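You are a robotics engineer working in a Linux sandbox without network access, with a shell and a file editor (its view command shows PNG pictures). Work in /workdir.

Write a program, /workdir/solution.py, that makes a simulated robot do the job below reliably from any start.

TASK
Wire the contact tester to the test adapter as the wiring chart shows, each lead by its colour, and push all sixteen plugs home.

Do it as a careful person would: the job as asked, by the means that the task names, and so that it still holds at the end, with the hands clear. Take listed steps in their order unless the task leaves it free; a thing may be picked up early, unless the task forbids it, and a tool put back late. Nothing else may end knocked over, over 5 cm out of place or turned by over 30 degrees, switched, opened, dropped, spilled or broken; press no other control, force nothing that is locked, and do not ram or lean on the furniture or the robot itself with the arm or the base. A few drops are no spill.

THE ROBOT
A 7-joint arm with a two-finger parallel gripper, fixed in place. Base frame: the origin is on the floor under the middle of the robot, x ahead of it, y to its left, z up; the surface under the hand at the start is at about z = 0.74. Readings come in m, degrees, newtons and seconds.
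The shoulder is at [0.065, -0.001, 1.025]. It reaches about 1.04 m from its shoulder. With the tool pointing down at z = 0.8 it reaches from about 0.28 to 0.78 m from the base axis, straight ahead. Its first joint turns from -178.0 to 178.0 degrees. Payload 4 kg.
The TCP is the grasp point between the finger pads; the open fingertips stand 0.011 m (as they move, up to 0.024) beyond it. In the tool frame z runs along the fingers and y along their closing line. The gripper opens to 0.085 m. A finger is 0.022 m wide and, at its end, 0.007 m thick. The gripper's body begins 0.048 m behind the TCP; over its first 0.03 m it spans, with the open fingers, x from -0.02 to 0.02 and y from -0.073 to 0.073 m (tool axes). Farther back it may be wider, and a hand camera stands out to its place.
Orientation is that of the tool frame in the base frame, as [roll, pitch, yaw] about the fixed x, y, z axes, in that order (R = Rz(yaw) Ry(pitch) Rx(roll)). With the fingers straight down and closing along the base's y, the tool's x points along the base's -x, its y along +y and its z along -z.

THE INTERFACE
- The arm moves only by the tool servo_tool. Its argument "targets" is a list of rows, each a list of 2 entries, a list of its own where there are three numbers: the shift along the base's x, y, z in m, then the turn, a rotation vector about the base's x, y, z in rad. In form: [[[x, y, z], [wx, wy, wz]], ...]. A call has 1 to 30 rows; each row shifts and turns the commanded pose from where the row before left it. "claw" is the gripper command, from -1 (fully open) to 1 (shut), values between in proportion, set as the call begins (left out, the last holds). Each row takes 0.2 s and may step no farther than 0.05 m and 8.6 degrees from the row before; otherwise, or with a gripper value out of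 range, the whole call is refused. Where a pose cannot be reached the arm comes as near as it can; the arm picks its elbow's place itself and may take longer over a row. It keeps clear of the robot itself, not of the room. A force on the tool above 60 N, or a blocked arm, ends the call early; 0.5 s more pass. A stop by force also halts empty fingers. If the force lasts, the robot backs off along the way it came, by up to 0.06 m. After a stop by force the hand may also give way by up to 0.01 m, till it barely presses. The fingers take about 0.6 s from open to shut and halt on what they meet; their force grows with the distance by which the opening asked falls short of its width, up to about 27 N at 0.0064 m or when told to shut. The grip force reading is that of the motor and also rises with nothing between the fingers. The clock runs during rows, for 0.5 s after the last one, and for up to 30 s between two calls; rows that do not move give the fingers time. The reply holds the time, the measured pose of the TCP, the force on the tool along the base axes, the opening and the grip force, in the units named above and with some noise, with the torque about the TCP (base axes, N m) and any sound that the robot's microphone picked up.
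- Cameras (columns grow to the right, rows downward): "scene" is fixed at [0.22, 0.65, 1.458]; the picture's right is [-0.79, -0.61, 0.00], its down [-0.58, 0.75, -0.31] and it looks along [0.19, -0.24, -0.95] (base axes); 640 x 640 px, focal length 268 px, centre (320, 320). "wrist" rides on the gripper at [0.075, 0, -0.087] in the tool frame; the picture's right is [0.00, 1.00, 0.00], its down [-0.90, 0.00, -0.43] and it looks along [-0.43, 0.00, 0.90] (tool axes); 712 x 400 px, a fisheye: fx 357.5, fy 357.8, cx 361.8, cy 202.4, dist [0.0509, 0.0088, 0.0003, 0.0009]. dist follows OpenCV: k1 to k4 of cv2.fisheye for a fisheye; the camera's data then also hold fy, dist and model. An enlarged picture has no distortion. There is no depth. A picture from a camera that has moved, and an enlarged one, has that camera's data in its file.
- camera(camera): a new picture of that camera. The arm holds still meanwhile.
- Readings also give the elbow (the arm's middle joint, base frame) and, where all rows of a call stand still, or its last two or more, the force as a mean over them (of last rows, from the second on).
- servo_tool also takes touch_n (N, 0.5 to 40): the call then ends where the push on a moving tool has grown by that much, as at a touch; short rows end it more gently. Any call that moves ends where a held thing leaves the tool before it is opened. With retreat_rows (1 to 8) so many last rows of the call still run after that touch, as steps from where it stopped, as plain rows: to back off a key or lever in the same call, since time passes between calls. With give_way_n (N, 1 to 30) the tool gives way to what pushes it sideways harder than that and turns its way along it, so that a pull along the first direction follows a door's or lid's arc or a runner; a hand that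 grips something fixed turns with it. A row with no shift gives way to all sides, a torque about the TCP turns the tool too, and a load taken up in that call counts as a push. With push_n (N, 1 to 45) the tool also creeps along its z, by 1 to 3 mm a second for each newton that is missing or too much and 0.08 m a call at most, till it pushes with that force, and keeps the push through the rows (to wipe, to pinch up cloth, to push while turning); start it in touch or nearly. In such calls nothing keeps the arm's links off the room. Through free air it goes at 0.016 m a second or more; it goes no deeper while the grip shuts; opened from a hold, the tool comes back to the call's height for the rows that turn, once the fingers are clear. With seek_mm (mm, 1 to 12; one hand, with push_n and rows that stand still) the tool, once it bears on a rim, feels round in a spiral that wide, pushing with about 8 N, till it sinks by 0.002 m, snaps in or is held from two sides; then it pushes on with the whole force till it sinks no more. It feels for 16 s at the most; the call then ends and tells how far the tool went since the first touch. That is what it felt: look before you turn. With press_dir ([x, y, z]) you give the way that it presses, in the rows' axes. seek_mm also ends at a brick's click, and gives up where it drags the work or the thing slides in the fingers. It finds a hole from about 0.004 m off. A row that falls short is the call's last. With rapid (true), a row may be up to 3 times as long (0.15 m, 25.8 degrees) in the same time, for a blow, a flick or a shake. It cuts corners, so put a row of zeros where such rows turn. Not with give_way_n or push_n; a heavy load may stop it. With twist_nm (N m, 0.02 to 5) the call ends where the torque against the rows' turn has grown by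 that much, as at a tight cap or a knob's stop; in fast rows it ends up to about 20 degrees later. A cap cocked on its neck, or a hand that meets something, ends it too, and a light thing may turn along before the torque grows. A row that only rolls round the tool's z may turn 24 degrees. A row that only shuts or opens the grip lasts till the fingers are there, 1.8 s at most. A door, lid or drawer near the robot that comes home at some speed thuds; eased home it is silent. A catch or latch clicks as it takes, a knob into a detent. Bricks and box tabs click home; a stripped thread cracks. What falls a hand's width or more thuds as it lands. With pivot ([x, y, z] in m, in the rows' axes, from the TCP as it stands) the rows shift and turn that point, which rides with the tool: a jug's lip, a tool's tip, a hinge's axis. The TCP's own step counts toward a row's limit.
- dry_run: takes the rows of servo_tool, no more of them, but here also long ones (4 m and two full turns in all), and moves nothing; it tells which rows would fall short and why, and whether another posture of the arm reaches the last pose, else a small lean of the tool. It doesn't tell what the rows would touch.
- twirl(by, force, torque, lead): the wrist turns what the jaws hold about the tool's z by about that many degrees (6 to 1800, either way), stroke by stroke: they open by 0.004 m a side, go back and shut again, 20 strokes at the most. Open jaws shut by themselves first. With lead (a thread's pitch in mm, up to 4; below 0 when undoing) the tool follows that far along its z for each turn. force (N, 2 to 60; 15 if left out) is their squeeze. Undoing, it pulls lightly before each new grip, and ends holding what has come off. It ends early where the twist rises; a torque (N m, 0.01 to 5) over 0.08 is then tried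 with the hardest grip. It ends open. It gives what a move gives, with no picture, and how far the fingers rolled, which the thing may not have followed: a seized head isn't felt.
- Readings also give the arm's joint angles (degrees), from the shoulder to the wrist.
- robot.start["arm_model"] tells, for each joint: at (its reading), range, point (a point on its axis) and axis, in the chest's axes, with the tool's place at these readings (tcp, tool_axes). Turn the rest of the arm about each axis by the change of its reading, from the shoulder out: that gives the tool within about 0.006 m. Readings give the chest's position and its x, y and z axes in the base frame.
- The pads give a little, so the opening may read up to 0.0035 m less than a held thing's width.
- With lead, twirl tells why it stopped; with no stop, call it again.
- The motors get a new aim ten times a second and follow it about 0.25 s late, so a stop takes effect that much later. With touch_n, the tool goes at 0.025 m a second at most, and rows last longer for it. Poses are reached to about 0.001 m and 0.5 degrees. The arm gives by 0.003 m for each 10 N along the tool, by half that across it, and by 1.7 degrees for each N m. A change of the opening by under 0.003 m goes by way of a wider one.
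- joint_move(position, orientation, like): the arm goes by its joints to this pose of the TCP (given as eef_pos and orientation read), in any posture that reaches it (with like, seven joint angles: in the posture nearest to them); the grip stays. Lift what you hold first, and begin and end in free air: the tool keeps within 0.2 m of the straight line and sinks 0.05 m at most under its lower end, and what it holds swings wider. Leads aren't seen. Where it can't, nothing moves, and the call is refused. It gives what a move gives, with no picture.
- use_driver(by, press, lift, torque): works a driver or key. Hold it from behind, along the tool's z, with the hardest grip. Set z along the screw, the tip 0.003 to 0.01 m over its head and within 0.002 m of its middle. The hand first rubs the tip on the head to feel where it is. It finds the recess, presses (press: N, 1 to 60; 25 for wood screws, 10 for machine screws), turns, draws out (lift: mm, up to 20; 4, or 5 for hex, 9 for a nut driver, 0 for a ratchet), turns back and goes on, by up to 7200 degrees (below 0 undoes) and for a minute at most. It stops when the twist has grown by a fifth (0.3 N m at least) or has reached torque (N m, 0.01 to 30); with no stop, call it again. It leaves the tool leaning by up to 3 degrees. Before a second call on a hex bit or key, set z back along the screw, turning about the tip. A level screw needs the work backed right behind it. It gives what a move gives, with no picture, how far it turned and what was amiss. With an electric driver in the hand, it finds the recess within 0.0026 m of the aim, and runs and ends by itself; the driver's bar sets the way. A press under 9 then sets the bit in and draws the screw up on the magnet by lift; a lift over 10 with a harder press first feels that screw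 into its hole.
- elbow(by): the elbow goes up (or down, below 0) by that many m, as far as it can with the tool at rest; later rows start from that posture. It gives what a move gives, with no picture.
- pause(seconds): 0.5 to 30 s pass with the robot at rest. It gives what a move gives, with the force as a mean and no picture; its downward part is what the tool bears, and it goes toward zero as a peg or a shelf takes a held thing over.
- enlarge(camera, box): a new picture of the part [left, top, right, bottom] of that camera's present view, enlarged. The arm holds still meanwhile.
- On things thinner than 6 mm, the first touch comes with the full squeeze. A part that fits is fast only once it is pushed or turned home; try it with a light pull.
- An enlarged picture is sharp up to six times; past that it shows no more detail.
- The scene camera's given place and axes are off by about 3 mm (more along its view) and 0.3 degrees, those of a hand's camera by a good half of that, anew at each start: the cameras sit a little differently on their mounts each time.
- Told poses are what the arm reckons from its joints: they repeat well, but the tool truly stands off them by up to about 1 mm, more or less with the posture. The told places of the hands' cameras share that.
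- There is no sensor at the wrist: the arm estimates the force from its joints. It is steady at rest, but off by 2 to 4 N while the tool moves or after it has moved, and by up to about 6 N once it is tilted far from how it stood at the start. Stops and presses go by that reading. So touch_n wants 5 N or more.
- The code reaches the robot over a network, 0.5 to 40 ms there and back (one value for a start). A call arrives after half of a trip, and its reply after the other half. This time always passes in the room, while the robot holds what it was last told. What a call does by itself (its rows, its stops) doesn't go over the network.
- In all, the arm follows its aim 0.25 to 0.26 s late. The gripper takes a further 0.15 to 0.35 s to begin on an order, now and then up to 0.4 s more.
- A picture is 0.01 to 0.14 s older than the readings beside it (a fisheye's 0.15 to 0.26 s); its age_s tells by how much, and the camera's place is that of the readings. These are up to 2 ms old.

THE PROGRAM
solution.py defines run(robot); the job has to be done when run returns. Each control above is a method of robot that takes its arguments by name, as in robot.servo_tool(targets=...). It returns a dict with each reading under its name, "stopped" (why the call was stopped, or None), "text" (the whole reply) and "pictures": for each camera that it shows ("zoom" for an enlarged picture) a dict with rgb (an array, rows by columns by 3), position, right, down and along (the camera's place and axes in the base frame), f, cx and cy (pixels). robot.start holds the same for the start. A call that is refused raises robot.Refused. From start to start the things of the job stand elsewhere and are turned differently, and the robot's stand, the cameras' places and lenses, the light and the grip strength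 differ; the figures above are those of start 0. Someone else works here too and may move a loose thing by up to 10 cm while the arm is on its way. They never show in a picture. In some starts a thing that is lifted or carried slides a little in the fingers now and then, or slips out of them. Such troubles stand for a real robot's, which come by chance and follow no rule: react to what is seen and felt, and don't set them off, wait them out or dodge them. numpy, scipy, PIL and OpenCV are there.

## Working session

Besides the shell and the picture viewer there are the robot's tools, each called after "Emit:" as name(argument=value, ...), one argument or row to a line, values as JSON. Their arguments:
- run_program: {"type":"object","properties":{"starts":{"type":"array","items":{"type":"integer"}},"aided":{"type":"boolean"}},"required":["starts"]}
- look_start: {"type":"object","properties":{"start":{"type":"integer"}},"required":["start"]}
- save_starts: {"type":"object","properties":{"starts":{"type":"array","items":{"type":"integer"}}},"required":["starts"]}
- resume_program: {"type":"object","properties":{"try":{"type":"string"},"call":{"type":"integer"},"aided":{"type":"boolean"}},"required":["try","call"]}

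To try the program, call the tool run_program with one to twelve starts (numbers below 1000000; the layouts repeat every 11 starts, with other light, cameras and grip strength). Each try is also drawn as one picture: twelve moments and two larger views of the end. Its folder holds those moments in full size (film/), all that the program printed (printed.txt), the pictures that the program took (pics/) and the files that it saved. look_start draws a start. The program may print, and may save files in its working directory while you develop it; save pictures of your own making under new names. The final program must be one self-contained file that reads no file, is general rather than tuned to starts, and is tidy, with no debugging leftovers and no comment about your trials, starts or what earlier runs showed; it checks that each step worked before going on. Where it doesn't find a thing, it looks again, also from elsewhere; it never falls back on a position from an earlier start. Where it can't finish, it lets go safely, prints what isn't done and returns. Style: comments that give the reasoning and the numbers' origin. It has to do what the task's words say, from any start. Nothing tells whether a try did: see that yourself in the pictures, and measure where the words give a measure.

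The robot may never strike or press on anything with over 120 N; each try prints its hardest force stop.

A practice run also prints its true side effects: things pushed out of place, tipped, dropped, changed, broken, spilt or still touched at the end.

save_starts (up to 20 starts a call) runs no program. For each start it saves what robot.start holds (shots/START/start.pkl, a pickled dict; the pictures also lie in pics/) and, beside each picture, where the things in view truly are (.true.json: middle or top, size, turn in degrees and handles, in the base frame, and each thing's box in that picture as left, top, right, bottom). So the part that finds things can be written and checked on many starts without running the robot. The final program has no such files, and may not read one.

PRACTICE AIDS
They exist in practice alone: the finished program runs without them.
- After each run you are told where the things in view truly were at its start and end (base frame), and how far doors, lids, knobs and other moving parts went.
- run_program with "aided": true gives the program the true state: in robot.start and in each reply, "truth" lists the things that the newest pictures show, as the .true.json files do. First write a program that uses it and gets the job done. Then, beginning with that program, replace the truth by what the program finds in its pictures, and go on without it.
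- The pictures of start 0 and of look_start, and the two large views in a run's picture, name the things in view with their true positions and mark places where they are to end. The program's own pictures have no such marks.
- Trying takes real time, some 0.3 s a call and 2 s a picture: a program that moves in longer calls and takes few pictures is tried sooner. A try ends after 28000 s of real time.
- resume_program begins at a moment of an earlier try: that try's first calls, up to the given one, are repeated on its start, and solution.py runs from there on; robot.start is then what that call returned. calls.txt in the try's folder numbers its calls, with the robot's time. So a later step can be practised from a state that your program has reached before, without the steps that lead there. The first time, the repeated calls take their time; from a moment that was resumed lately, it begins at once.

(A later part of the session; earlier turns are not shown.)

```bash
cd /workdir; sed -n 1,300p src/50_work.py
```

```text
# ---------------------------------------------------------------------------
# Handling plugs
# ---------------------------------------------------------------------------
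# A plug lies level but goes in upright, so it is swivelled in the fingers till it points nearly
# along them. At this pitch the camera still sees the pin, and stays above the plugged wires.
WORK_PITCH = 12.0
LIGHT_GRIP = 0.011      # an opening 2 mm under a plug's width squeezes it with about 8 N
FLOOR_Z = PANEL_Z - 0.0006      # the rings stand a little proud of what the pin feels
PICK_OPENING = 0.022    # 4.5 mm of play beside a plug, and room to its twin
OVER_WIRES = 0.135      # plugged wires arch up to about 0.12 above the mat
LEAD_REACH = 0.30       # between the plugs' tails; the wire is 0.40 long
LEAD_HANG = 0.43        # from a held plug's tail down to the other one's tip
SIDES = np.array([(-0.13, -0.01, 0), (0.45, -0.01, 0)])     # the open mat beside the boxes
SNAG_N = 8              # above the force reading's own error, below the 11 N that pull a plug out
Grasp = collections.namedtuple("Grasp", "cost p R opening")
STANDING_HOLD = Plug(np.array([-0.002, 0, 0.020]), pitched(WORK_PITCH))     # for drawing one out


def side_of(place):
    return SIDES[int(place[0] > PANEL_MIDDLE[0])]


def in_the_open(plug):
    """Does it lie on the mat beside the boxes?"""
    return 0 < plug.centre[2] < 0.045 and not TESTER[0] < plug.centre[0] < ADAPTER[3]


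def grip_point(pitch):
    """The tool-frame place of the middle of a plug's body, held with its axis `pitch` degrees
    from the tool's z toward x. The pads' leading corner reaches 4.5 mm past the axis, which is
    2 mm short of the mat, and their tips stay behind the body's front."""
    c, s = np.cos(np.radians(pitch)), np.sin(np.radians(pitch))
    x = -0.0085 * c * np.sign(s)
    z = fingertip(2 * BODY_SIDE) - (0.0045 - (0.011 - abs(x)) * abs(c)) / abs(s)
    return np.stack([x + 0.001 * s * c, 0 * x, z + 0.001 * c * c], axis=-1)


class Worker:
    def __init__(self, arm):
        self.arm = arm
        self.plugged = {}       # socket name: colour
        self.misses = []        # grasps that didn't work
        self.held = None        # the plug in the fingers, in the tool frame

    def standing(self):
        """Points on the plugs that stand in their sockets."""
        shape = np.column_stack(grid([-0.006, 0.006], [-0.006, 0.006], [0.015, 0.03, 0.045]))
        return np.vstack([np.zeros((0, 3))] + [SOCKETS[name] + shape for name in self.plugged])

    def arches(self):
        """Points where the wires of the standing plugs may arch."""
        shape = np.column_stack(grid([-0.024, 0, 0.024], [-0.024, 0, 0.024], [0.05, 0.07]))
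        return np.vstack([np.zeros((0, 3))] + [SOCKETS[name] + shape for name in self.plugged])

    # ----- getting about -----

    def route(self, p, R, height=OVER_WIRES, point=None):
        """Stations to a tool pose: up, across with `point` (the fingertips if None) at that
        height or more, and down. If the straight way isn't free, it bends toward the robot."""
        arm = self.arm
        point = fingertip(0) * UP if point is None else point
        ends = [(q + UP * max(0, height - (q + Q @ point)[2]), Q) for q, Q in (arm.aim, (p, R))]
        across = arm.path(ends[1:], point, start=ends[0])
        options = []
        for inward, up in itertools.product((0, 0.04, 0.08, 0.13, -0.05, -0.1), (0, 0.05)):
            vias = [(q + up * UP + inward * unit((arm.shoulder - q) * [1, 1, 0]), Q)
                    for q, Q in (across[len(across) // 4], across[len(across) * 3 // 4])]
            stations = [ends[0]] + (vias if inward or up else []) + [ends[1]]
            ps, Rs = map(np.array, zip(*arm.path(stations[1:], point, start=ends[0])))
            room = min(arm.ease(ps, Rs).min() + 0.1, (clearance(ps, Rs, arm.opening).min() - 0.005) / 0.01,
                       1 - 2 * crowding(ps, Rs, hand_boxes(arm.opening), self.arches()).max() ** 0.5)
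            options.append((room, stations))
            if room > 0:
                break
        room, stations = max(options, key=lambda option: option[0])
        if room < 0: log("ROUTE tight", room)  #D
        return stations + [(p, R)]

    def go(self, p, R, height=OVER_WIRES, point=None, **options):
        point = fingertip(0) * UP if point is None else point
        self.arm.travel(self.route(p, R, height, point), point, **options)

    def roll_to(self, p, R):
        """How far joint 7 has to turn to reach these poses."""
        return abs(self.arm.posture(p, R)[1][6] - self.arm.posture(*self.arm.aim)[1][6])

    def survey(self, target, sight=-UP, distance=0.37, wide=EY):
        """Two views of a place, 9 cm apart, as nearly as the arm can along `sight` and with
        the picture's width along `wide`."""
        arm = self.arm
        heading, dip = grid(np.arange(-60, 250, 10.0), np.arange(15, 101, 5.0))
        R = tool_axes(heading, dip)
        p = arm.viewpoint(target, distance, R, above=11)[0]
        looking = unit(target - p - R @ arm.mount[0])
        # Shifted both across and along the picture, so that edges of any direction give depth.
        shift = 0.04 * R[..., 1] + 0.02 * level(heading)
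        ease = np.minimum(arm.ease(p - shift, R), arm.ease(p + shift, R))
        room = np.minimum(clearance(p - shift, R, FULL_OPENING), clearance(p + shift, R, FULL_OPENING))
        cost = (np.degrees(np.arccos(looking @ unit(sight))) / 10 + self.roll_to(p, R) / 90 - ease
                + 2 * norm(np.cross(R[..., 1], wide))
                + 100 * ((ease < 0.1) | (room < 0.02) | (p[:, 2] < OVER_WIRES + 0.01)))
        i = cost.argmin()
        log("survey", target, heading[i], dip[i], cost[i])  #D
        views = []
        for place in sorted([p[i] - shift[i], p[i] + shift[i]], key=lambda q: norm(q - arm.aim[0])):
            self.go(place, R[i], opening=FULL_OPENING)
            views.append(arm.look(target))
        return views

    # ----- picking up -----

    def plan_grasp(self, plug, clutter):
        """The best tool pose for a plug. Square grips with the pin toward the camera are preferred;
        failing that any will do, even askew (the closing pads turn the plug) or leaning sideways."""
        arm = self.arm
        steep = abs(plug.axis[2]) > 0.7
        pitch, skew, lean, lift = grid(
            [30, 45, 55, 65, 75, 90, 100, -55, -65, -75, -90, -100],
            [0, -15, 15, -28, 28, -40, 40],
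            np.arange(-180, 180, 20) if steep else [0, -10, 10, -20, 20, -30, 30], [0, 0.002, 0.004])
        down = turn(np.radians(lean)[:, None] * plug.axis) @ unit(
            np.cross(np.cross(UP + 1e-3 * EX, plug.axis), plug.axis))
        ahead = turn(np.radians(skew)[:, None] * down) @ plug.axis
        a = np.radians(abs(pitch))[:, None]
        z = ahead * np.cos(a) + down * np.sin(a)
        x = (ahead * np.sin(a) - down * np.cos(a)) * np.sign(pitch)[:, None]
        R = np.stack([x, np.cross(z, x), z], axis=-1)
        p = plug.centre - lift[:, None] * down - np.einsum("nij,nj->ni", R, grip_point(pitch))
        opening = PICK_OPENING + 0.00035 * abs(skew)
        ease = arm.ease(p, R)
        cost = (abs(abs(pitch) - 60) / 20 + 4 * (pitch < 0) + (skew / 16) ** 2
                + lift / 0.0012 + 3 * (1 - ease) + (0 if steep else abs(lean) / 6))
        cost += 2 * (abs(pitch) > 90)
        for miss in self.misses:
            cost += 3 * (norm(p - miss.p) < 0.02) * (1 + (norm(turn_of(R @ miss.R.T)) < 0.3))
        ok = np.nonzero((ease > 0.05) & (z[:, 2] < -0.3))[0]
        wires, plugs = (points[norm(points - plug.centre) < 0.15] for points in clutter.around(plug))
        for width in np.unique(opening[ok]):
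            i = ok[opening[ok] == width]
            for rise in (0, 0.03, 0.06):
                cost[i] += 100 * (clearance(p[i] + rise * UP, R[i], width) < 0.0005)
                i = i[cost[i] < 100]
            boxes = hand_boxes(width)
            between = (-0.011, -width / 2 - 0.007, -0.014, 0.011, width / 2 + 0.007, 0.023)
            cost[i] += np.minimum(crowding(p[i], R[i], boxes, plugs), 20) * 0.7
            cost[i] += np.minimum(crowding(p[i], R[i], between, wires), 6) * 0.7
            cost[i] += 100 * crowding(p[i], R[i], boxes, self.standing())
            cost[i] += 2 * np.sqrt(crowding(p[i], R[i], boxes, self.arches()))
        if not len(ok) or cost[ok].min() >= 100:
            return None
        i = ok[cost[ok].argmin()]
        log("  grasp", plug, "pitch", pitch[i], "skew", skew[i], "lean", lean[i], "lift", lift[i], "ease", ease[i], "cost", cost[i])  #D
        return Grasp(cost[i], p[i], R[i], opening[i])

    def pick(self, colour, plug, grasp, clutter, views):
        """Takes a plug that the survey found, after a last look from just above it."""
        arm = self.arm
        self.go(grasp.p + 0.055 * UP, grasp.R, opening=0.05)
        close = arm.look(plug.centre, 260)
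        plug = refine_plug(plug_scorer(views + [close], colour), plug)
        still = plug_scorer([close], colour)(plug.centre[None], plug.axis[None], 1)[0]
        log("  close", plug, still)  #D
        if still < 0.3 or plug.score < 0.35:
            raise Trouble("the plug is no longer where it was seen")
        grasp = self.plan_grasp(plug, clutter)
        if grasp is None:
            raise Trouble("the fingers can't get at the plug")
        self.misses.append(grasp)       # till it has worked
        arm.grip(grasp.opening)
        self.go(grasp.p + 0.018 * UP, grasp.R, height=plug.centre[2] + 0.03)
        if arm.move(grasp.p, grasp.R, step=0.004, touch_n=6):
            short = (arm.pose[0] - grasp.p)[2]
            log("  touched", short)  #D
            if short > 0.005:
                raise Trouble("something lies under the fingers")
            arm.move(arm.pose[0] + 0.001 * UP)
        elif arm.pose[0][2] > grasp.p[2] + 0.001:
            arm.move(arm.aim[0] + grasp.p - arm.pose[0])
        arm.grip(0)
        log("  gripped", arm.opening, arm.pose[0] - grasp.p, arm.force, arm.joints, arm.reply["finger_force"])  #D
        self.expect_plug()
        self.held = plug.gripped(*arm.pose)
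        if not in_the_open(plug) and self.snags([(arm.aim[0] + 0.14 * UP, arm.aim[1])]):
            arm.move(grasp.p + 0.01 * UP, step=0.008, touch_n=6)
            self.held = None
            raise Trouble("a wire is caught in the grip")

    def snags(self, stations):
        """Draws the held plug through stations, feeling for a wire that holds it back."""
        return bool(self.arm.follow(self.arm.path(stations, step=0.015), touch_n=SNAG_N)
                    and self.arm.reply["stopped"])

    def roll_clear(self, plug):
        """Rolls a plug that lies along a wall out onto the mat under the shut fingertips, since a
        finger needs 3 cm beside it. Each stroke turns it onto its next flat. Returns whether it did."""
        arm, across = self.arm, unit(np.cross(UP, plug.axis))
        top = np.append(plug.centre[:2], 2 * BODY_SIDE)
        before, room, after = room_at(top + 0.032 * UP + np.array([[-0.002], [0], [0.002]]) * across)
        if plug.centre[2] > 0.025 or not 0.004 < room < 0.038 or abs(after - before) < 0.002:
            return False
        across *= np.sign(after - before)
        if room_at(top + 0.032 * UP + 0.03 * across) < 0.025:      # it lies in a slot
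            return False
        flip, skew, tilt, lean, lead = grid([0, 180], [0, -15, 15, -30, 30], [0, -8, 8, -16, 16],
                                            np.arange(-40, 41, 10), np.arange(-0.002, 0.0081, 0.002))
        R = turn(np.radians(lean)[:, None] * across) @ tool_axes(heading_of(across) + flip + skew, 90.0 + tilt)
        # The lower edge of the two 7 mm thick fingertips goes on the plug's middle.
        edge = fingertip(0) * UP - np.clip(0.05 * R[:, 2, 1:2], -0.007, 0.007) * EY
        p = top + lead[:, None] * across - np.einsum("nij,nj->ni", R, edge)
        cost = (abs(skew) / 15 + abs(tilt) / 6 + abs(lean) / 20 + np.exp(lead / 0.003)
                + 100 * (np.minimum(arm.ease(p, R), arm.ease(p + 0.05 * across, R)) < 0.05)
                + 100 * (np.minimum(clearance(p, R, 0), clearance(p + 0.04 * UP, R, 0)) < 0.0015)
                + 100 * crowding(p, R, hand_boxes(0), self.standing()))
        i = cost.argmin()
        log("ROLL", room, "skew", skew[i], "tilt", tilt[i], "lean", lean[i], "lead", lead[i], cost[i])  #D
        if cost[i] >= 100:
            return False
        self.go(p[i] + 0.025 * UP, R[i], opening=0)
        for start in p[i] + np.arange(0, 0.04 - room, 2 * BODY_SIDE)[:, None] * across:
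            arm.move(np.append(start[:2], arm.aim[0][2]), step=0.01)
            if not arm.move(start - 0.005 * UP, step=0.003, touch_n=5):
                break
            low = arm.pose[0] - 0.0012 * UP     # presses with about 4 N
            log("  stroke", (arm.pose[0] - start) * 1000)  #D
            end = low + 0.026 * across
            arm.follow(arm.path([(q, R[i]) for q in (low, end, end + 0.015 * UP)], step=0.003))
        self.let_go(0)
        return True

    def expect_plug(self):
        if not 0.012 < self.arm.opening < 0.019:    # across the flats up to across the edges
            self.held = None
            raise Trouble("the fingers don't hold the plug's body")

    def check_held(self, play=1.0, size=220):
        """Corrects the held plug's pose by a picture, if that shows it clearly enough."""
        self.expect_plug()
        p, R = self.arm.pose
        view = self.arm.look(p + R @ self.held.at(0.012), size)
        held = measure_held(view, self.held, play)
        if held.score < 0.62:       # wrong poses reach about 0.5
            other = search_held(view)
            held = other if other.score > held.score + 0.03 else held
        log("  held", (held.centre * 1000).round(1), round(pitch_of(held), 1), round(held.score, 2), "moved", ((held.at(PIN_END) - self.held.at(PIN_END)) * 1000).round(1), round(pitch_of(held) - pitch_of(self.held), 1), self.arm.opening, "guess", *self.held.centre, pitch_of(self.held))  #D
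        if held.score > 0.45:
            self.held = held
        return view

    def swivel(self, anchor):
        """Turns the plug in the fingers to the working pitch, by easing its tip against the side
        wall of a box (they are screwed down): the nearer one, if a lead with its other plug in
        socket `anchor` reaches there. A hard grip would stick and jump."""
        arm, held = self.arm, self.held
        walls = [(x, into) for x, into in [(TESTER[0], EX), (ADAPTER[3], -EX)]
                 if anchor is None or abs(x - SOCKETS[anchor][0]) < LEAD_REACH - 0.06]
        x, into = min(walls, key=lambda wall: abs(wall[0] - arm.pose[0][0]))
        facing = 1 if pitch_of(held) > WORK_PITCH else -1      # is the camera toward the wall?
        # The plug turns about a point some 4 mm behind the middle of what the pads cover.
        pivot = held.at(-0.004)
        pitch = np.linspace(pitch_of(held), WORK_PITCH, 11)
        # Its slope from upright: over 70 degrees it would slide, under 18 its body would touch.
        slope = np.linspace(np.interp(facing * pitch[0], (18, 55, 75, 90), (18, 55, 55, 70)), 18, 11)
        R = tool_axes(heading_of(facing * into) + 0 * pitch, 90 + pitch - facing * slope)
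        tips = pivot + (PIN_END + 0.004) * pitched(pitch)
        # The arm gives 1 mm for each newton. Without that allowance the tip slides up the wall.
        give = np.interp(np.arange(11), (0, 2, 5, 10), (0.003, 0.006, 0.005, 0.0015))[:, None] * into
        p = np.array([x, 0, 0.030]) + give - np.einsum("nij,nj->ni", R, tips)

        def cost(y):
            q = p + y * EY
            ease, boxes = arm.ease(q, R).min(), hand_boxes(arm.opening)
            return (abs(y - arm.pose[0][1]) / 0.06 + 2 * (1 - ease) + 100 * (ease < 0)
                    + 100 * (clearance(q - 0.004 * into, R, arm.opening).min() < 0)
                    + 10 * crowding(q, R, boxes, self.standing()).max()
                    + np.sqrt(crowding(q, R, boxes, self.arches()).max()))

        y = min(np.arange(-0.11, 0.075, 0.011), key=cost)
        log("  swivel", y, cost(y), pitch[0])  #D
        p += y * EY
        near = (x * EX - self.pin_tip()) @ into > 0 and abs(y - self.pin_tip()[1]) < 0.12
        if anchor and (self.pin_tip() - x * EX) @ into > 0.05:
            self.arc(np.array([x, y, OVER_WIRES]) - 0.06 * into, R[0], anchor)
        self.go(p[0] - 0.016 * into, R[0], 0.065 if near else OVER_WIRES, tips[0], step=0.03)
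        self.expect_plug()
        arm.grip(LIGHT_GRIP)
        arm.follow(arm.path([(p[0], R[0])], step=0.005) + list(zip(p[1:], R[1:])), rest=1)
        q, Q = arm.pose
        gap = (x * EX - q - Q @ pivot) @ into - 0.001
        axis = into * gap - UP * np.sqrt(max((PIN_END + 0.004) ** 2 - gap ** 2, 0))
        axis = unit(axis @ Q * [1, 0, 1])
        self.held = Plug(pivot + 0.004 * axis, axis)
        log("  swivelled", (q - p[-1]) * 1000, arm.force, pitch_of(self.held), arm.opening)  #D
        arm.grip(0)
        arm.travel([(p[-1] - 0.016 * into, R[-1]), (p[-1] - 0.03 * into + 0.025 * UP, R[-1])], step=0.015)
        self.check_held(1.2)

    def straight(self):
        """Does the held plug point along the fingers, and stand far enough out of them?"""
        return -6 < pitch_of(self.held) < 27 and self.held.centre[2] > 0.012
```

```bash
cd /workdir; sed -n 301,570p src/50_work.py
```

```text
    def straighten(self, anchor):
        for _ in range(3):
            self.swivel(anchor)
            if self.straight():
                return
        raise Trouble("the plug doesn't swivel")

    def haul(self, twin, side):
        """Lifts the whole lead by the held plug, straight up over the place of its twin, and lays
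        that on the open mat with the pin pointing away from the robot. Gives up at a snag."""
        arm, tail = self.arm, self.held.at(TAIL_END)
        inward = np.sign(PANEL_MIDDLE[0] - side[0]) * EX
        spot = side - 0.03 * inward + 0.03 * EY
        over = np.array([twin[0], np.clip(twin[1], -0.14, 0.12), 0])    # away from edge and chart
        top = LEAD_HANG + (OVER_WIRES if (twin - side) @ inward > 0.1 else 0.02)
        places = np.array([over + 0.28 * UP, over + top * UP, spot + top * UP,
                           spot + (LEAD_HANG - 0.01) * UP,
                           spot + 0.06 * inward - 0.10 * EY + (LEAD_HANG - 0.10) * UP,
                           spot + 0.13 * inward - 0.11 * EY + 0.24 * UP])
        R = tool_axes(*grid(np.arange(0, 181, 15.0), np.arange(20, 91, 10.0)))
        ease = np.min([arm.ease(place - R @ tail, R) for place in places], axis=0)
        # High up, a hand that points across the arm drives the elbow down.
        askew = np.max([abs(arm.posture(place - R @ tail, R)[1][4]) for place in places], axis=0)
        R = R[np.argmax(3 * np.minimum(ease, 0.7) - askew / 30 - 0.5 * norm(turn_of(R @ arm.aim[1].T)))]
        log("  haul", over, top, ease.max(), R[:, 2])  #D
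        p, Q = arm.aim
        if self.snags([(p + UP * max(0, 0.22 - p[2]), Q)]):
            log("SNAG first")  #D
            return arm.move(p, step=0.015)
        self.go(places[0] - R @ tail, R, 0.2, tail, step=0.03)
        if self.snags([(places[1] - R @ tail, R)]):
            log("SNAG second", arm.pose[0], arm.force)  #D
            return arm.move(places[0] - R @ tail, step=0.015)
        arm.travel([(places[2] - R @ tail, R)], step=0.015, rest=6)     # the twin stops swinging
        arm.look(spot + 0.1 * UP)  #D
        arm.travel([(place - R @ tail, R) for place in places[3:]], step=0.015)

    def put_down(self, spot):
        """Lowers the held plug till it touches the mat."""
        arm, tip = self.arm, self.held.at(PIN_END)
        heading, dip = grid(np.arange(-180, 180, 15.0), [45.0, 60, 75, 90])
        R = tool_axes(heading, dip)
        lowest = np.minimum((R @ tip)[:, 2], (R @ (fingertip(0) * UP - 0.011 * EX))[:, 2])
        p = spot - (R @ tip) * [1, 1, 0] + (0.004 - lowest[:, None]) * UP
        cost = (dip / 20 + self.roll_to(p, R) / 45 + 100 * (arm.ease(p, R) < 0.1)
                + 100 * (clearance(p, R, PICK_OPENING) < 0.001))
        i = cost.argmin()
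        self.go(p[i] + 0.02 * UP, R[i], point=tip, step=0.03)
        arm.move(p[i], step=0.004, touch_n=6)

    def let_go(self, opening=PICK_OPENING):
        """Opens the fingers and draws them straight up out of the wires."""
        arm, self.held = self.arm, None
        if abs(arm.opening - opening) > 0.002:
            arm.grip(opening)
        p, R = arm.aim
        p = p - 0.02 * R[:, 2]
        arm.follow(arm.path([(p, R), (p + UP * max(0, OVER_WIRES + 0.035 - p[2]), R)], step=0.015))

    # ----- plugging in -----

    def plan_stance(self, name, held, entry=0.0):
        """Tool axes with a held plug upright over a socket, and room for the hand `entry` farther
        ahead too. Little roll keeps the wire from winding round the fingers; the camera should
        look past the standing plugs."""
        arm = self.arm
        heading = np.arange(-180, 180, 5.0)
        R = tool_axes(heading, np.full_like(heading, 90 + pitch_of(held)))
        p = SOCKETS[name] - R @ held.at(BODY_HALF)
        ahead = p + entry * level(heading)
        ease = np.minimum(arm.ease(p, R), arm.ease(ahead + 0.11 * UP, R))
        boxes, standing = hand_boxes(PICK_OPENING), self.standing()
        standing = standing[norm((standing - SOCKETS[name])[:, :2]) > 0.01]
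        cost = (3 * (1 - ease) + (self.roll_to(p, R) / 60) ** 2 + 100 * (ease < 0)
                + 100 * (clearance(ahead + 0.015 * UP, R, PICK_OPENING) < 0.005)
                + 5 * np.maximum(crowding(p, R, boxes, standing), crowding(ahead, R, boxes, standing))
                + 0.3 * np.sqrt(crowding(p, R, boxes, standing + 0.03 * UP))
                + 0.3 * np.sqrt(crowding(p, R, (0.01, -0.018, -0.06, 0.06, 0.018, 0.06), standing)))
        i = cost.argmin()
        log("  stance", name, heading[i], ease[i], cost[i])  #D
        return R[i]

    def arc(self, goal, R, anchor):
        """Brings the pin to a place over the wires in a high arc round the lead's other plug, so
        that no slack trails through the standing plugs."""
        arm, tip = self.arm, self.held.at(PIN_END)
        places = np.linspace(self.pin_tip(), goal, 7)[:-1]
        away = norm((places - SOCKETS[anchor])[:, :2])
        # With both plugs upright, their tips are as far apart as their tails.
        places[:, 2] = PANEL_Z - PIN_LENGTH + np.sqrt(np.maximum(LEAD_REACH ** 2 - away ** 2, 0.1 ** 2))
        places[0, 2] = OVER_WIRES
        stations = [(places[0] - arm.aim[1] @ tip, arm.aim[1])]
        for place in places[1:]:
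            while place[2] > OVER_WIRES and arm.ease(place - R @ tip, R) < 0.1:
                place[2] -= 0.01
            stations.append((place - R @ tip, R))
        arm.travel(stations + [(goal - R @ tip, R)], tip, step=0.03)

    def carry(self, name, anchor):
        """Brings the pin over a socket."""
        R, tip = self.plan_stance(name, self.held), self.held.at(PIN_END)
        goal = SOCKETS[name] + (OVER_WIRES - PANEL_Z) * UP
        if anchor:
            self.arc(goal, R, anchor)
        else:
            self.go(goal - R @ tip, R, point=tip, step=0.03)
        self.expect_plug()

    def pin_tip(self):
        p, R = self.arm.pose
        return p + R @ self.held.at(PIN_END)

    def heading(self):
        return heading_of(self.arm.aim[1][:, 0])

    def upright(self, spot, held=None):
        """The tool pose, at its present heading, with the plug upright and its tip at a spot."""
        held = held or self.held
        R = tool_axes(self.heading(), 90 + pitch_of(held))
        return spot - R @ held.at(PIN_END), R

    def peck(self, spot):
        """Lowers the pin on a spot till it meets something; returns the height of its tip."""
        arm = self.arm
        p, R = self.upright(spot + 0.008 * UP)
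        if self.pin_tip()[2] < PANEL_Z + 0.003:
            arm.move(np.append(arm.aim[0][:2], p[2]), step=0.008)
        arm.move(p, R, step=0.006)
        # Friction in the joints leaves the arm a millimetre or two off, so it corrects on the way.
        for _ in range(2):
            arm.move(arm.aim[0] - 0.7 * (self.pin_tip() - spot) * [1, 1, 0] - 0.002 * UP)
        error = (self.pin_tip() - spot) * [1, 1, 0]
        arm.move(arm.aim[0] - 0.7 * error - 0.014 * UP, step=0.0025, touch_n=8)
        log("  peck", (error * 1000).round(1), ((self.pin_tip() - spot) * 1000).round(1), arm.force.round(1), bool(arm.reply["stopped"]))  #D
        return self.pin_tip()[2]

    def find_hole(self, name, rake):
        """Gets the pin a few millimetres into a socket, after raking wires away by `rake` (if None,
        only where one is seen). Returns the socket's place as seen from here, or None."""
        arm, socket = self.arm, SOCKETS[name]
        arm.move(*self.upright(socket + 0.016 * UP), step=0.015, rest=2)
        view = self.check_held(0.6, 270)
        if not self.straight():
            return None
        px = find_ring(view, socket, 0.004)
        if px is not None:
            socket = view.at_height(px, PANEL_Z)
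        log("  ring", None if px is None else ((socket - SOCKETS[name]) * 1000).round(1))  #D
        ahead, aside = level(self.heading()), level(self.heading() + 90)
        # A touch beside the hole tells how far the tip really is from the camera.
        floor = self.peck(socket + 0.006 * aside)
        if not arm.reply["stopped"]:
            return None
        sight = unit(self.held.at(PIN_END) - arm.mount[0])
        if abs(floor - PANEL_Z - 0.003) > 0.001:        # else it may stand on a wire
            shift = sight * (FLOOR_Z - floor) / (arm.pose[1] @ sight)[2]
            self.held = Plug(self.held.centre + shift, self.held.axis)
        if rake or (rake is None and wire_across(view, socket)):
            self.rake(socket, rake or 0.02)
        for a, b in [(0, 0), (1, 0), (-1, 0), (0, 1), (0, -1), (2, 0), (-2, 0)]:
            if self.peck(socket + 0.0025 * (a * ahead + b * aside)) < PANEL_Z - 0.004:
                return socket
        return None

    def rake(self, socket, reach):
        """Pushes wires away from a socket with the pin, so that the plug won't pinch them."""
        arm = self.arm
        arm.move(np.append(arm.aim[0][:2], self.upright(socket + 0.006 * UP)[0][2]), step=0.006)
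        places = [socket + 0.006 * UP, socket + 0.0015 * UP]
        for way in (reach * EY, -reach * EY, 0.014 * EX, -0.014 * EX):    # the neighbours are near in x
            places += [socket + 0.005 * unit(way) + 0.0008 * UP, socket + way + 0.0008 * UP, places[1]]
        arm.follow(arm.path([self.upright(place) for place in places], step=0.008))
        log("  rake", reach)  #D

    def push(self):
        """Pushes the held plug the rest of the way. Returns whether it was heard to snap."""
        arm = self.arm
        # It takes about 17 N, for which the arm gives 5 to 10 mm.
        rest = PIN_LENGTH - (PANEL_Z - self.pin_tip()[2])
        arm.move(arm.pose[0] - (rest + 0.013) * UP, step=0.003, touch_n=24)
        log("  push", ((self.pin_tip()[2] - PANEL_Z) * 1000).round(1), arm.force.round(1), arm.heard, bool(arm.reply["stopped"]), arm.opening, arm.reply["finger_force"])  #D
        snapped = "snap" in arm.heard
        arm.unload()
        return snapped

    def press(self, name, socket):
        """Presses on the shoulders of a standing plug, where the fingers can't slide. Starts and
        ends with open fingers round the plug."""
        arm = self.arm
        home = socket + (2 * BODY_HALF + fingertip(0.009)) * UP
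        arm.move(home + 0.016 * UP, tool_axes(self.heading(), 90.0), step=0.01)
        arm.grip(0.009)     # the tail's root is that thick
        arm.move(home - 0.018 * UP, step=0.003, touch_n=30)
        log("  press", ((arm.pose[0] - home) * 1000).round(1), arm.force.round(1), arm.heard, bool(arm.reply["stopped"]), arm.opening)  #D
        if arm.pose[0][2] < home[2] - 0.004:
            del self.plugged[name]
            raise Trouble(f"no plug stands in socket {name}")
        arm.move(arm.pose[0] + 0.003 * UP)
        arm.grip(PICK_OPENING)
        arm.move(*self.upright(socket - PIN_LENGTH * UP, STANDING_HOLD), step=0.008)

    def stands_proud(self, socket):
        """Does a picture from between the open fingers show a gap under the plug?"""
        profile, _ = seat_profile(self.arm.look(socket + BODY_HALF * UP, 220), socket, 0.0015)
        log("  seat", GAPS[profile.argmax()] * 1000, profile.max(), profile[GAPS < HOME_GAP].max(), _, seat_profile.last * 1000)  #D
        return profile.max() > max(0.4, profile[GAPS < HOME_GAP].max() + 0.02)

    def insert(self, colour, name, anchor, rake=None):
        """Brings the held plug to a socket and pushes it home. It snaps even with a wire pinched
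        under it, so a picture decides; then it is drawn out again and the wire raked away."""
        for attempt in range(5):
            self.expect_plug()
            if not self.straight():
                self.straighten(anchor)
            if norm((self.pin_tip() - SOCKETS[name]) * [1, 1, 0.3]) > 0.02:
                self.carry(name, anchor)
            socket = self.find_hole(name, rake)
            if socket is None:
                rake = 0    # raking may be what shifted the plug in the fingers
                continue
            snapped = self.push()
            self.arm.grip(PICK_OPENING)
            self.plugged[name], self.held = colour, None
            if not snapped or self.stands_proud(socket):
                self.press(name, socket)
                if attempt < 4 and self.stands_proud(socket):
                    self.unplug(name)
                    rake = 0.025 + 0.004 * attempt
                    continue
            self.let_go()
            self.arm.look(SOCKETS[name], 300)  #D
            log("RESULT", colour, name, "home")  #D
            return
        raise Trouble("the pin didn't find its socket")

    def straddle(self, name):
        """Puts the open fingers round a standing plug. They go down shut beside it and open only
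        there, so that no wire that arches over the plug gets between them."""
        arm, entry = self.arm, 0.021    # half a finger's and half a plug's width, with some play
        R = self.plan_stance(name, STANDING_HOLD, entry)
        p = SOCKETS[name] - R @ STANDING_HOLD.at(BODY_HALF)
        beside = p + entry * unit(R[:, 0] * [1, 1, 0])
        self.go(beside + 0.08 * UP, R, opening=0)
        arm.move(beside + 0.004 * UP, step=0.008, touch_n=SNAG_N)
        arm.grip(PICK_OPENING)
        arm.move(p, step=0.005, touch_n=SNAG_N)
        log("  straddle", (arm.pose[0] - p) * 1000)  #D
        if norm(arm.pose[0] - p) > 0.006:
            raise Trouble(f"the fingers can't get at socket {name}")

    def unplug(self, name):
        """Draws out the standing plug that is between the open fingers."""
        arm = self.arm
        arm.grip(0)
        log("  unplug", arm.opening)  #D
        if arm.opening < 0.012:
            del self.plugged[name]
        self.expect_plug()
        del self.plugged[name]
        self.held = Plug(SOCKETS[name] + BODY_HALF * UP, -UP).gripped(*arm.pose)
        arm.move(arm.aim[0] + 0.03 * UP, step=0.004)
        log("  unplugged", arm.heard, arm.force, arm.opening)  #D
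```

```bash
cd /workdir; cat src/60_job.py src/90_dev.py; cat dev/e0.py; cat dev/picks.py dev/lg.sh dev/sh.py dev/lib.py
```

```text
# ---------------------------------------------------------------------------
# The job
# ---------------------------------------------------------------------------
Choice = collections.namedtuple("Choice", "cost plug grasp clutter views")


class Job:
    def __init__(self, robot):
        self.robot = robot
        self.mishaps = Trouble, robot.Refused
        self.arm = Arm(robot)
        self.worker = Worker(self.arm)
        self.chart = {}         # colour: its two sockets
        self.sides = {}         # colour: the side on which the lead was last seen
        self.doubtful = []      # sockets whose plugs the last inspection didn't see home

    def find_bench(self):
        scene, start = self.robot.start["pictures"]["scene"], self.arm.pose_base
        for _ in range(3):
            try:
                return calibrate(self.arm, scene)
            except self.mishaps:
                # Back out of the scene camera's way, for a new picture.
                self.arm.travel([self.arm.to_bench(*start)])
                scene = self.robot.camera(camera="scene")["pictures"]["scene"]
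        raise Trouble("the tester and the adapter weren't found")

    def study_chart(self):
        """Reads the chart from one place after another, till two readings agree."""
        middle, readings = CHART_CORNER + CHART_WIDTH / 2 * EX + 0.15 * CHART_UP, []
        for sight, distance in [((0, 1, -0.9), 0.45), ((0, 1, -1.4), 0.42), ((0.3, 1, -0.7), 0.5)]:
            for view in self.worker.survey(middle, sight, distance, EX):
                with contextlib.suppress(Trouble):
                    readings.append(read_chart(view))
                    if readings.count(readings[-1]) == 2:
                        return readings[-1]
        raise Trouble("the chart can't be read")

    def prepare(self):
        self.find_bench()
        self.chart = self.study_chart()
        log(self.chart)  #D
        surveys = [self.worker.survey(side) for side in SIDES]
        for colour in self.chart:
            found = [find_plugs(views, colour)[:2] for views in surveys]
            self.sides[colour] = SIDES[np.argmax([sum(plug.score ** 4 for plug in plugs) for plugs in found])]

    # ----- one lead -----

    def search(self, colour):
        """Looks in one place after another; yields the loose plugs of a colour where it sees any."""
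        side = self.sides[colour]
        outward = np.sign(side[0] - PANEL_MIDDLE[0]) * EX
        places = [(side, -UP), (PANEL_MIDDLE + 0.1 * outward, -UP), (PANEL_MIDDLE - 0.1 * outward, -UP),
                  (side - 0.12 * EY, (0, 0.5, -1)), (side + 0.12 * (outward + EY), -UP),
                  (SIDES.sum(axis=0) - side, -UP)]
        for place, sight in places:
            views = self.worker.survey(place, sight)
            # Plugs in plain sight score over 0.7, look-alikes up to about 0.62.
            plugs = [plug for plug in find_plugs(views, colour) if plug.score > 0.64 and all(
                norm(plug.centre - SOCKETS[name] - 0.02 * UP) > 0.015 for name in self.worker.plugged)]
            log(colour, "x", plugs)  #D
            if plugs:
                yield plugs, views

    def choose(self, colour, anchor):
        """The best Choice of a plug to take (or None), and all plugs seen on the way."""
        seen, choices = [], []
        for plugs, views in self.search(colour):
            plugs, clutter = plugs[:1 if anchor else 2], Clutter(views)
            seen += plugs
            for plug in plugs:
                grasp = self.worker.plan_grasp(plug, clutter)
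                if grasp:
                    # The plug that is left behind swings away from the one taken, so the one nearer
                    # to the chart or to the bench's edge goes first.
                    outer = np.sign(plug.centre[1] - np.mean([other.centre[1] for other in plugs]))
                    bonus = outer * np.interp(plug.centre[1], (-0.15, -0.08, 0.02, 0.12), (-2, 0, 0, 2.5))
                    cost = grasp.cost - bonus + 20 * (not in_the_open(plug))
                    choices.append(Choice(cost, plug, grasp, clutter, views))
            if any(choice.cost < 20 for choice in choices) or (anchor and plugs[0].score > 0.72):
                break
        return min(choices, key=lambda choice: choice.cost, default=None), sorted(seen, key=score_of)[::-1]

    def fish(self, colour, anchor, seen):
        """Fetches a plug that the fingers can't get at onto the open mat, by its twin."""
        worker = self.worker
        log("FISH", colour, anchor, seen)  #D
        self.sides[colour] = side_of(SOCKETS[anchor])
        worker.straddle(anchor)
        worker.unplug(anchor)
        worker.haul(seen[0].centre if seen else SOCKETS[anchor], self.sides[colour])
        worker.insert(colour, anchor, None)

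    def advance(self, colour, may_roll):
        """One step toward having both plugs of a lead in."""
        worker = self.worker
        free = [name for name in self.chart[colour] if name not in worker.plugged]
        anchor = next((name for name in self.chart[colour] if name not in free), None)
        choice, seen = self.choose(colour, anchor)
        # Grasps that cost over 7 are far askew or shallow, and often lose the plug.
        if may_roll and seen and (choice is None or choice.grasp.cost > 7) and worker.roll_clear(seen[0]):
            return
        if anchor and (choice is None or choice.cost + 4 * len(worker.misses) > 26):
            worker.misses.clear()
            self.fish(colour, anchor, seen)
            return
        if choice is None:
            raise Trouble(f"no {colour} plug can be taken")
        plug = choice.plug
        worker.pick(colour, plug, choice.grasp, choice.clutter, choice.views)
        self.sides[colour] = side = side_of(SOCKETS[anchor] if anchor else plug.centre)
        twins = [other for other in seen if norm(other.centre - plug.centre) > 0.012]
        if not anchor and not any(in_the_open(twin) for twin in twins):
            worker.haul((twins or [plug])[0].centre, side)
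        worker.insert(colour, min(free, key=lambda name: abs(SOCKETS[name][0] - side[0])), anchor)
        worker.misses.clear()

    def recover(self, colour):
        """Empties the hand after a mishap, putting a plug down on the mat if it can."""
        worker = self.worker
        with contextlib.suppress(*self.mishaps):
            if worker.held is not None:
                worker.expect_plug()
                worker.put_down(self.sides[colour])
        worker.let_go()

    def connect(self, colour):
        self.worker.misses.clear()
        for step in range(9):
            if all(name in self.worker.plugged for name in self.chart[colour]):
                break
            try:
                self.advance(colour, may_roll=step % 4 != 3)
            except self.mishaps as mishap:
                print(f"{colour} lead: {mishap}; looking again")
                log("TROUBLE", mishap)  #D
                self.recover(colour)

    # ----- all of them -----

    def inspect(self):
        """The sockets whose plugs can't be seen home, from any of several sides."""
        doubtful, views = [], []
        for names, inward in [("12345678", EX), ("ABCDEFGH", -EX)]:
            names = [name for name in names if name in self.worker.plugged]
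            for sight in (0.4 * EY + 0.8 * inward, EY - 0.2 * inward, 0.4 * EY - 0.8 * inward):
                if not names:
                    break
                middle = np.mean([SOCKETS[name] for name in names], axis=0)
                views += self.worker.survey(middle + 0.02 * UP, sight - UP, 0.25, 0 * EX)
                gaps = {name: standing_gap(views, SOCKETS[name], self.worker.plugged[name]) for name in names}
                log("inspect", {k: g and round(g * 1000, 2) for k, g in gaps.items()})  #D
                names = [name for name, gap in gaps.items() if gap is None or gap > HOME_GAP]
            doubtful += names
        return doubtful

    def make_sure(self, name):
        """Presses a doubtful plug and looks at it closely. Returns whether that was all it needed."""
        worker, socket, colour = self.worker, SOCKETS[name], self.worker.plugged[name]
        log("INSPECT", name)  #D
        try:
            R = tool_axes(heading_of(worker.plan_stance(name, STANDING_HOLD)[:, 0]), 90.0)
            worker.go(np.append(socket[:2], OVER_WIRES + fingertip(0)), R, opening=PICK_OPENING)
            worker.press(name, socket)
            if not worker.stands_proud(socket):
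                worker.let_go()
                return "pop" not in self.arm.heard
            worker.unplug(name)
            anchor = next((other for other in self.chart[colour] if other in worker.plugged), None)
            worker.insert(colour, name, anchor, rake=0.025)
        except self.mishaps as mishap:
            print(f"{colour} lead: {mishap}; looking again")
            log("TROUBLE", mishap)  #D
            self.recover(colour)
        return False

    def wire(self):
        """Connects the leads, those with the most slack first so that it lies under the others. Work
        on one lead can pull at another, so all are inspected at the end and mended if need be."""
        def span(colour):
            return norm(np.subtract(*map(SOCKETS.get, self.chart[colour]))).round(3)

        for _ in range(4):
            for colour in sorted(self.chart, key=span):
                self.connect(colour)
            self.doubtful = list(self.worker.plugged)
            self.doubtful = [name for name in self.inspect() if not self.make_sure(name)]
            if not self.undone():
                break

    def undone(self):
        return [name for name in SOCKETS if name in self.doubtful or name not in self.worker.plugged]

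    def stand_clear(self):
        with contextlib.suppress(*self.mishaps):
            self.worker.let_go()
            self.worker.go(*self.arm.viewpoint(PANEL_MIDDLE, 0.4, tool_axes(90.0, 65.0), above=9),
                           opening=FULL_OPENING)
            self.arm.look(PANEL_MIDDLE, 300); log("panel")  #D


def run(robot):
    job = Job(robot)
    try:
        job.prepare()
        job.wire()
    except job.mishaps as mishap:
        print(f"Stopped: {mishap}")
    if job.chart:
        job.stand_clear()
    undone = job.undone()
    print(f"Not done: sockets {', '.join(undone)}" if undone else "All sixteen plugs are home.")


import time as _time, pickle as _pickle
np.set_printoptions(precision=4, suppress=True, linewidth=200, legacy="1.25")
_T0 = _time.time(); _ARM = [None]; _N = [0]; _VIEWS = []
def log(*a):
    arm = _ARM[0]
    a = [round(float(x), 4) if isinstance(x, (float, np.floating)) else x for x in a]
    with open("log.txt", "a") as f:
        print("[%d %.0f/%.0f]" % (_N[0], arm.reply.get("time_s", 0) if arm else 0, _time.time() - _T0), *a, file=f)
def dump(name, *a):
    _pickle.dump(a, open(name + ".pkl", "wb"))
class _Count:
    def __init__(s, r): s._r = r; s.start = r.start; s.Refused = r.Refused
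    def __getattr__(s, k):
        def f(**kw):
            _N[0] += 1
            r = getattr(s._r, k)(**kw)
            s.truth = r.get("truth")
            if r.get("stopped") and "as much as was asked" not in r["stopped"]: log("STOP", r["stopped"][:200])
            if "would fall short" in r: log("DRY", r["text"][:200])
            odd = [l for l in r["text"].splitlines() if l.split(":")[0] not in r and k == "servo_tool" and not l.startswith("stopped")]
            if odd: log("ODD", str(odd)[:250])
            if r.get("heard"): log("HEARD", r["heard"])
            return r
        return f
_look = Arm.look
def _look2(self, target, size=400):
    v = _look(self, target, size)
    v.n = _N[0]
    with open("views.pkl", "ab") as f:
        _pickle.dump(dict(n=_N[0], f=v.f, cx=v.centre[0], cy=v.centre[1], place=v.place, axes=v.axes, tool=v.tool, opening=v.opening, truth=self.robot.truth, origin=self.origin, frame=self.frame, sum=int(v.rgb.sum())), f)
    return v
Arm.look = _look2
_init = Arm.__init__
def _init2(self, robot):
    _init(self, _Count(robot)); _ARM[0] = self
    log("wall", _time.strftime("%H:%M:%S"))
Arm.__init__ = _init2
def shot(arm, half=70):
    if not hasattr(arm, "scene"): arm.scene = arm.robot.camera(camera="scene")["pictures"]["scene"]
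    px = np.clip(View(arm.scene, *told_pose(arm.scene)).pixel(arm.pose_base[0] - 0.04 * UP), half, 640 - half)
    arm.robot.enlarge(camera="scene", box=[int(px[0] - half), int(px[1] - half), int(px[0] + half), int(px[1] + half)])
import re,sys,glob
"one line per plug; -q prints only the lines that aren't plain"
quiet='-q' in sys.argv
for d in sorted(sum([glob.glob('/workdir/runs/'+a+'*') for a in sys.argv[1:] if a[0]!='-'],[])):
    g='';line='';out=[];last=''
    for l in open(d+'/log.txt'):
        m=re.match(r'\[(\d+) (\S+)\s+(.*)',l)
        if not m: continue
        n,t=m[1],m[3];last=m[2]
        short=lambda s:re.sub(r'\s+',' ',re.sub(r'(\d)\.\d*(?=[ \]])',r'\1',s)).replace('Plug(','').replace(' up0','').replace(')','').replace('[ ','[').replace(' x [',' ').replace('s0.','.')
        if re.match(r'[a-z]+ x \[',t):
            if line: out.append(line)
            line=n+' '+short(t)[:-1]
        elif t.startswith('grasp'): g=t
        elif t.startswith('gripped'):
            m=re.search(r'\[\s*(\S+)\s+(\S+).*pitch (\S+) skew (\S+) lean (\S+) lift (\S+)',g)
            line+=' | y%.0f p%s'%(float(m[2]),m[3])+''.join(' %s%g'%(k,v) for k,v in [('k',float(m[4])),('l',float(m[5])),('+',float(m[6])*1000)] if v)
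            w=1000*float(t.split()[1]);line+=' w%.1f'%w if abs(w-13.2)>0.7 else ''
        elif t.startswith('held'):
            m=re.search(r'\] (\S+) (\S+)',t);line+=' %.0f/%s'%(float(m[1]),m[2][1:])
        elif t.startswith('peck'): line+='*'
        elif t.startswith('seat'): q=t.split();line+=' %sg%s'%('!' if float(q[1])>1 or float(q[2])<0.5 else '',q[1])+('(%.2f)'%float(q[2]) if float(q[2])<0.55 else '')
        elif t.startswith('TROUBLE'): line+=' !'+n+' '+t[8:40]
        elif t.startswith('HEARD'):
            if t[6:]!='snap': line+=' !%s %s'%(n,t[6:])
        elif t.startswith('press'): line+=' !%s press%s'%(n,short(t[5:t.index(']')+1]))
        elif re.match(r'FISH|haul|unplug |STOP|SNAG|INSPECT|ROLL|SHORT|RESYNC|ODD|rake',t): line+=' !%s %s'%(n,t[:60] if t[0] in 'SI' else t.split()[0])
        elif t.startswith('RESULT'): line+=' '+' '.join(t.split()[2:]).replace(' home','')
    out.append(line)
    print('==',d.split('/')[-1],last)
    for line in out:
        if not quiet or '!' in line or line.count('*')!=2 or line.count('/')!=2: print(line)
#!/bin/bash
# lg.sh run from to [exclude]
awk -v a=$2 -v b=$3 '/^\[/{n=substr($1,2)+0; if(n>=a&&n<=b) print}' /workdir/runs/*$1/log.txt | grep -v "${4:-zzzz}" | cut -c1-${W:-170}
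"python3 sh.py run cols size n1 n2 ... | keyword(s) from the log"
from lib import *
import re
run=sys.argv[1];cols=int(sys.argv[2]);size=int(sys.argv[3]);keys=sys.argv[4:]
ims=[];L=[]
for run in run.split(','):
    d=glob.glob('/workdir/runs/*'+run)[0]
    ns={}
    for k in keys:
        if k.isdigit(): ns[int(k)]=''
        elif re.fullmatch(r'\d+-\d+',k):
            a,b=map(int,k.split('-'));ns.update({n:'' for n in range(a,b+1)})
        else:
            for l in open(d+'/log.txt'):
                m=re.match(r'\[(\d+) \S+\s+(.*)',l)
                if m and re.search(k,m[2]): ns[int(m[1])]=m[2][:40]
    V=views(run,set(ns))
    for n,v in V.items(): ims.append(v.rgb);L.append('%s %d %s'%(run.split('start')[-1],n,ns[n]))
mont(ims,'../pics/a.png',cols,size,L);print(len(ims))
import glob, pickle, json, os, sys
_src=''.join(open(f).read() for f in sorted(glob.glob('/workdir/src/[1-8]*.py')))
open('/tmp/_all.py','w').write(_src)
exec(compile(_src,'/tmp/_all.py','exec'))
from u import mont, Image
np.set_printoptions(precision=4,suppress=True,linewidth=180,legacy='1.25')
def log(*a): pass
def dump(*a): pass
def views(run,only=None):
    "dict call number -> View of a try"
    run=glob.glob('/workdir/runs/*'+run)[0]
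    fs=sorted(glob.glob(run+'/pics/*_zoom.json'),key=lambda f:int(os.path.basename(f).split('_')[0])); J=[json.load(open(f)) for f in fs]
    out={};k=0
    with open(run+'/views.pkl','rb') as f:
        while True:
            try: d=pickle.load(f)
            except EOFError: break
            pb=d['origin']+d['frame']@d['place']
            while not (abs(J[k]['f']-d['f'])<.06 and abs(J[k]['cx']-d['cx'])<.06 and abs(J[k]['cy']-d['cy'])<.06 and norm(pb-J[k]['position'])<0.012): k+=1
            if only is None or d['n'] in only:
                d['rgb']=np.array(Image.open(fs[k][:-4]+'png').convert('RGB'))
                v=View(d,d['place'],d['axes']);v.tool=d['tool'];v.opening=d['opening'];v.d=d;v.n=d['n'];out[d['n']]=v
            k+=1
    return out
```

```bash
cd /workdir; cp -r src dev/src_v3; ls runs | tail -30; ls runs/017_start0; python3 dev/picks.py 017_start0 017_start2 017_start8
```

```text
011_start17
011_start3
012_start1
013_start1
014_start1
015_start0
015_start1
015_start17
015_start3
015_start5
015_start8
016_start1
016_start8
017_start0
017_start1
017_start10
017_start17
017_start2
017_start3
017_start4
017_start5
017_start6
017_start7
017_start8
017_start9
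018_start10
019_start10
020_start10
021_start10
022_start6
calls.txt
film
film.png
log.txt
pics
printed.txt
solution.py
views.pkl
== 017_start0 1218/1876]
25 purple [471 34 6] h-179 .91, [466 60 6] h-179 .91 | y60 p75 +2 18/.67 22/.76** g0.0 E
62 purple [396 -27 16] h-53 up-29 .92 | y-28 p55 18/.65 18/.81** g0.0 8
106 yellow [436 173 6] h-152 .87, [455 138 6] h-152 .87 | y173 p90 k15 l-10 +2 15/.66 15/.71* !127 rake* g0.0 A
142 yellow [396 129 6] h65 .94 !142 ROLL
159 yellow [405 125 6] h63 .89 !159 ROLL
171 yellow [435 111 11] h51 up-1 .86 | y111 p75 l10 w14.0 17/.67 17/.78* !196 rake* g0.0 3
211 blue [-88 63 6] h10 .92, [-81 23 6] h10 .91 | y63 p65 8/.63 8/.73** g0.0 2
247 blue [-58 5 6] h-103 .90 !247 ROLL
259 blue [-75 7 6] h-114 .90 | y7 p90 12/.64 12/.81** g0.0 F
298 green [-109 -159 6] h13 .91, [-118 -120 6] h13 .91 | y-160 p75 8/.66 12/.75* !319 rake* g0.0 4
334 green [-36 -108 6] h-96 .78 !334 ROLL
348 green [-35 -106 6] h-95 .78 !348 ROLL
359 green [-36 -106 6] h-94 .82 !359 FISH !364 unplug !365 pop !365 haul 15/.8** g0.0 4
395 green [-108 12 18] h162 up-21 .68 | y13 p55 w0.0 !402 the fingers don't hold the plug'
408 green [-110 17 22] h160 .71 | y19 p65 18/.65 19/.81** g0.0 H
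450 black [450 -146 6] h155 .85, [466 -109 6] h155 .81 | y-146 p75 12/.75 12/.86*** g-0.25 G
491 black [437 -93 6] h-40 .90 | y-93 p75 9/.72 9/.87** g0.0 6
536 white [-108 146 6] h1 .94, [-107 106 6] h1 .94 | y146 p90 l10 +2 11/.57 15/.66** g0.25 5
572 white [-62 94 6] h88 .95 | y95 p55 k15 l-10 +2 6/.53 6/.56** g0.25 B
608 orange [-106 -34 6] h-7 .91, [-111 -74 6] h-7 .89 | y-34 p65 k-15 8/.64 10/.74* !629 rake* g1.0 7
644 orange [-92 -95 6] h-121 .93 | y-95 p90 9/.65 11/.81** g0.0 D
688 red [443 -16 6] h-178 .92, [444 -58 6] h-166 .91 | y-16 p75 13/.74 12/.82** g0.0 C
724 red [432 -69 6] h-63 .94 | y-70 p75 9/.64 9/.84** g0.25 1 !784 INSPECT 4 !789 STOP stopped in row 11: the held thing left the tool; the co !789 press [2 6 2] !g-1.0(0.33) !794 INSPECT 5 !798 press [-0 -0 -0] g0.25 !803 INSPECT 7 !807 press [-0 0 0] !g1.25
== 017_start2 1166/1830]
25 purple [445 12 6] h-166 .91, [436 50 6] h-166 .91 | y50 p90 20/.68 20/.77** g0.0 E
59 purple [417 -2 14] h-20 up-26 .92 | y-2 p55 7/.66 8/.74** g0.0 8
101 yellow [435 199 6] h180 .93, [436 159 6] h-179 .92 | y159 p90 l-10 +2 22/.73 23/.77** g0.25 A
137 yellow [398 177 6] h71 .92 !137 ROLL
148 yellow [397 177 6] h71 .92 !148 ROLL
159 yellow [397 178 6] h71 .92 !159 FISH !164 unplug !165 pop !165 haul 13/.73** g0.0 A
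194 yellow [475 7 6] h38 .93 | y6 p75 11/.67 11/.77* !218 rake* g0.0 3
233 blue [-97 65 6] h-11 .91, [-105 26 6] h-11 .88 | y65 p65 k-15 16/.7 16/.83** g0.5 2
268 blue [-80 0 11] h-110 up-10 .93 | y1 p90 13/.76 12/.81** g0.25 F
308 green [-140 -144 6] h-5 .94, [-137 -104 6] h-5 .93 | y-144 p90 19/.66 20/.79* !329 rake* g0.0 4
344 green [-46 -38 9 ] h-102 up-14 .89 !344 ROLL
358 green [-81 -32 6] h-116 .89 | y-32 p75 k15 14/.67 14/.82** g0.0 H
398 black [405 -162 6] h-178 .87, [404 -122 6] h-178 .86 | y-163 p90 +2 20/.76 42/.56 -2/.68 -3/.69** g-0.25 G
444 black [377 -96 6] h-70 .83 !444 ROLL
457 black [402 -89 6] h-62 .72 | y-90 p100 18/.77 18/.84** g0.0 6
496 white [-116 132 6] h-6 .93, [-111 171 6] h-6 .92 | y170 p75 l10 w14.0 16/.5 16/.63** g-0.25 5
532 white [-76 106 6] h97 .95 | y106 p55 k15 l-10 +4 9/.52 10/.65* !555 rake* g0.25 B
570 orange [-122 -25 6] h-9 .92, [-123 -61 6] h-2 .91 | y-61 p75 14/.69 20/.65* !591 rake** !607 press [1 -0 1] g-0.5 7
617 orange [-69 -35 12] h-130 up-21 .89 | y-35 p90 k-15 11/.69 11/.71** g0.0 D
658 red [423 -64 6] h178 .94, [410 -19 6] h178 .94 | y-19 p65 14/.73 15/.78* !681 rake* g0.0 C
696 red [390 -87 6] h-81 .94 !696 ROLL
707 red [406 -84 6] h-80 .93 | y-84 p100 k-15 16/.7 16/.84*** g0.25 1 !768 INSPECT 5 !773 press [-1 -1 -0] g0.25
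== 017_start8 1194/1710]
26 purple [423 23 6] h177 .91, [425 63 6] h177 .90 | y23 p90 16/.65 16/.8** g0.0 E
63 purple [395 83 6] h68 .91 | y83 p75 k28 10/.64 10/.8** g0.0 8
102 yellow [459 138 6] h173 .95, [455 98 6] h174 .95 | y98 p100 l-10 +2 w14.0 19/.67 19/.75** g-0.25 A
138 yellow [422 134 6] h56 .93 | y134 p65 k-15 l10 +2 13/.71 13/.79** g0.0 3
174 blue [-83 52 6] h-9 .89, [-90 13 6] h-9 .88 | y53 p65 11/.65 11/.83** g0.0 2
210 blue [-73 -1 6] h-111 .90 | y-1 p90 k15 9/.66 9/.81** g0.0 F
251 green [-91 -155 6] h13 .95, [-101 -117 6] h13 .94 | y-156 p75 12/.75 12/.8** g0.0 4
285 green [-34 -103 6] h-92 .92 !285 ROLL
298 green [-35 -101 6] h-94 .79 !298 ROLL
309 green [-35 -101 6] h-95 .83 !309 FISH !314 unplug !315 pop !315 haul 14/.81** g0.0 4
345 green [-104 3 15] h154 up-20 .89 | y3 p55 16/.66 16/.79** g0.0 H
386 black [417 -162 6] h172 .86, [423 -122 6] h172 .85 | y-163 p65 k15 9/.7 9/.84** g-0.25 G
423 black 
428 black 
432 black 
436 black 
440 black 
445 black  !445 FISH !450 unplug !451 pop !451 haul 8/.73* !471 rake* g0.5 G
486 black [438 20 12] h24 up-21 .80 | y20 p55 11/.74 11/.86** g0.0 6
524 white [-111 127 6] h-9 .92, [-105 167 6] h-8 .92 | y167 p75 k-15 l10 +2 w14.0 12/.58 14/.68** g-0.5 5
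559 white [-71 118 6] h92 .95 | y118 p45 k40 l-10 +2 5/.57 5/.59** g0.25 B
595 orange [-134 -32 6] h11 .92, [-127 -71 6] h11 .92 | y-32 p65 11/.67 11/.8* !616 rake* g0.0 7
631 orange [-101 -92 6] h-128 .94 | y-92 p90 10/.66 9/.8** g0.0 D
672 red [456 -9 6] h-178 .94, [457 -49 6] h-178 .94 | y-50 p90 19/.7 19/.8* !694 rake* !g6.0(0.40) !706 press [1 0 -0] !707 STOP stopped in row 1: the held thing left the tool; the com !g-0.25(0.36) C
717 red [454 21 6] h61 .94 | y21 p75 12/.73 12/.84** g0.0 1 !771 INSPECT 5 !776 press [0 -0 -0] g-0.5
```

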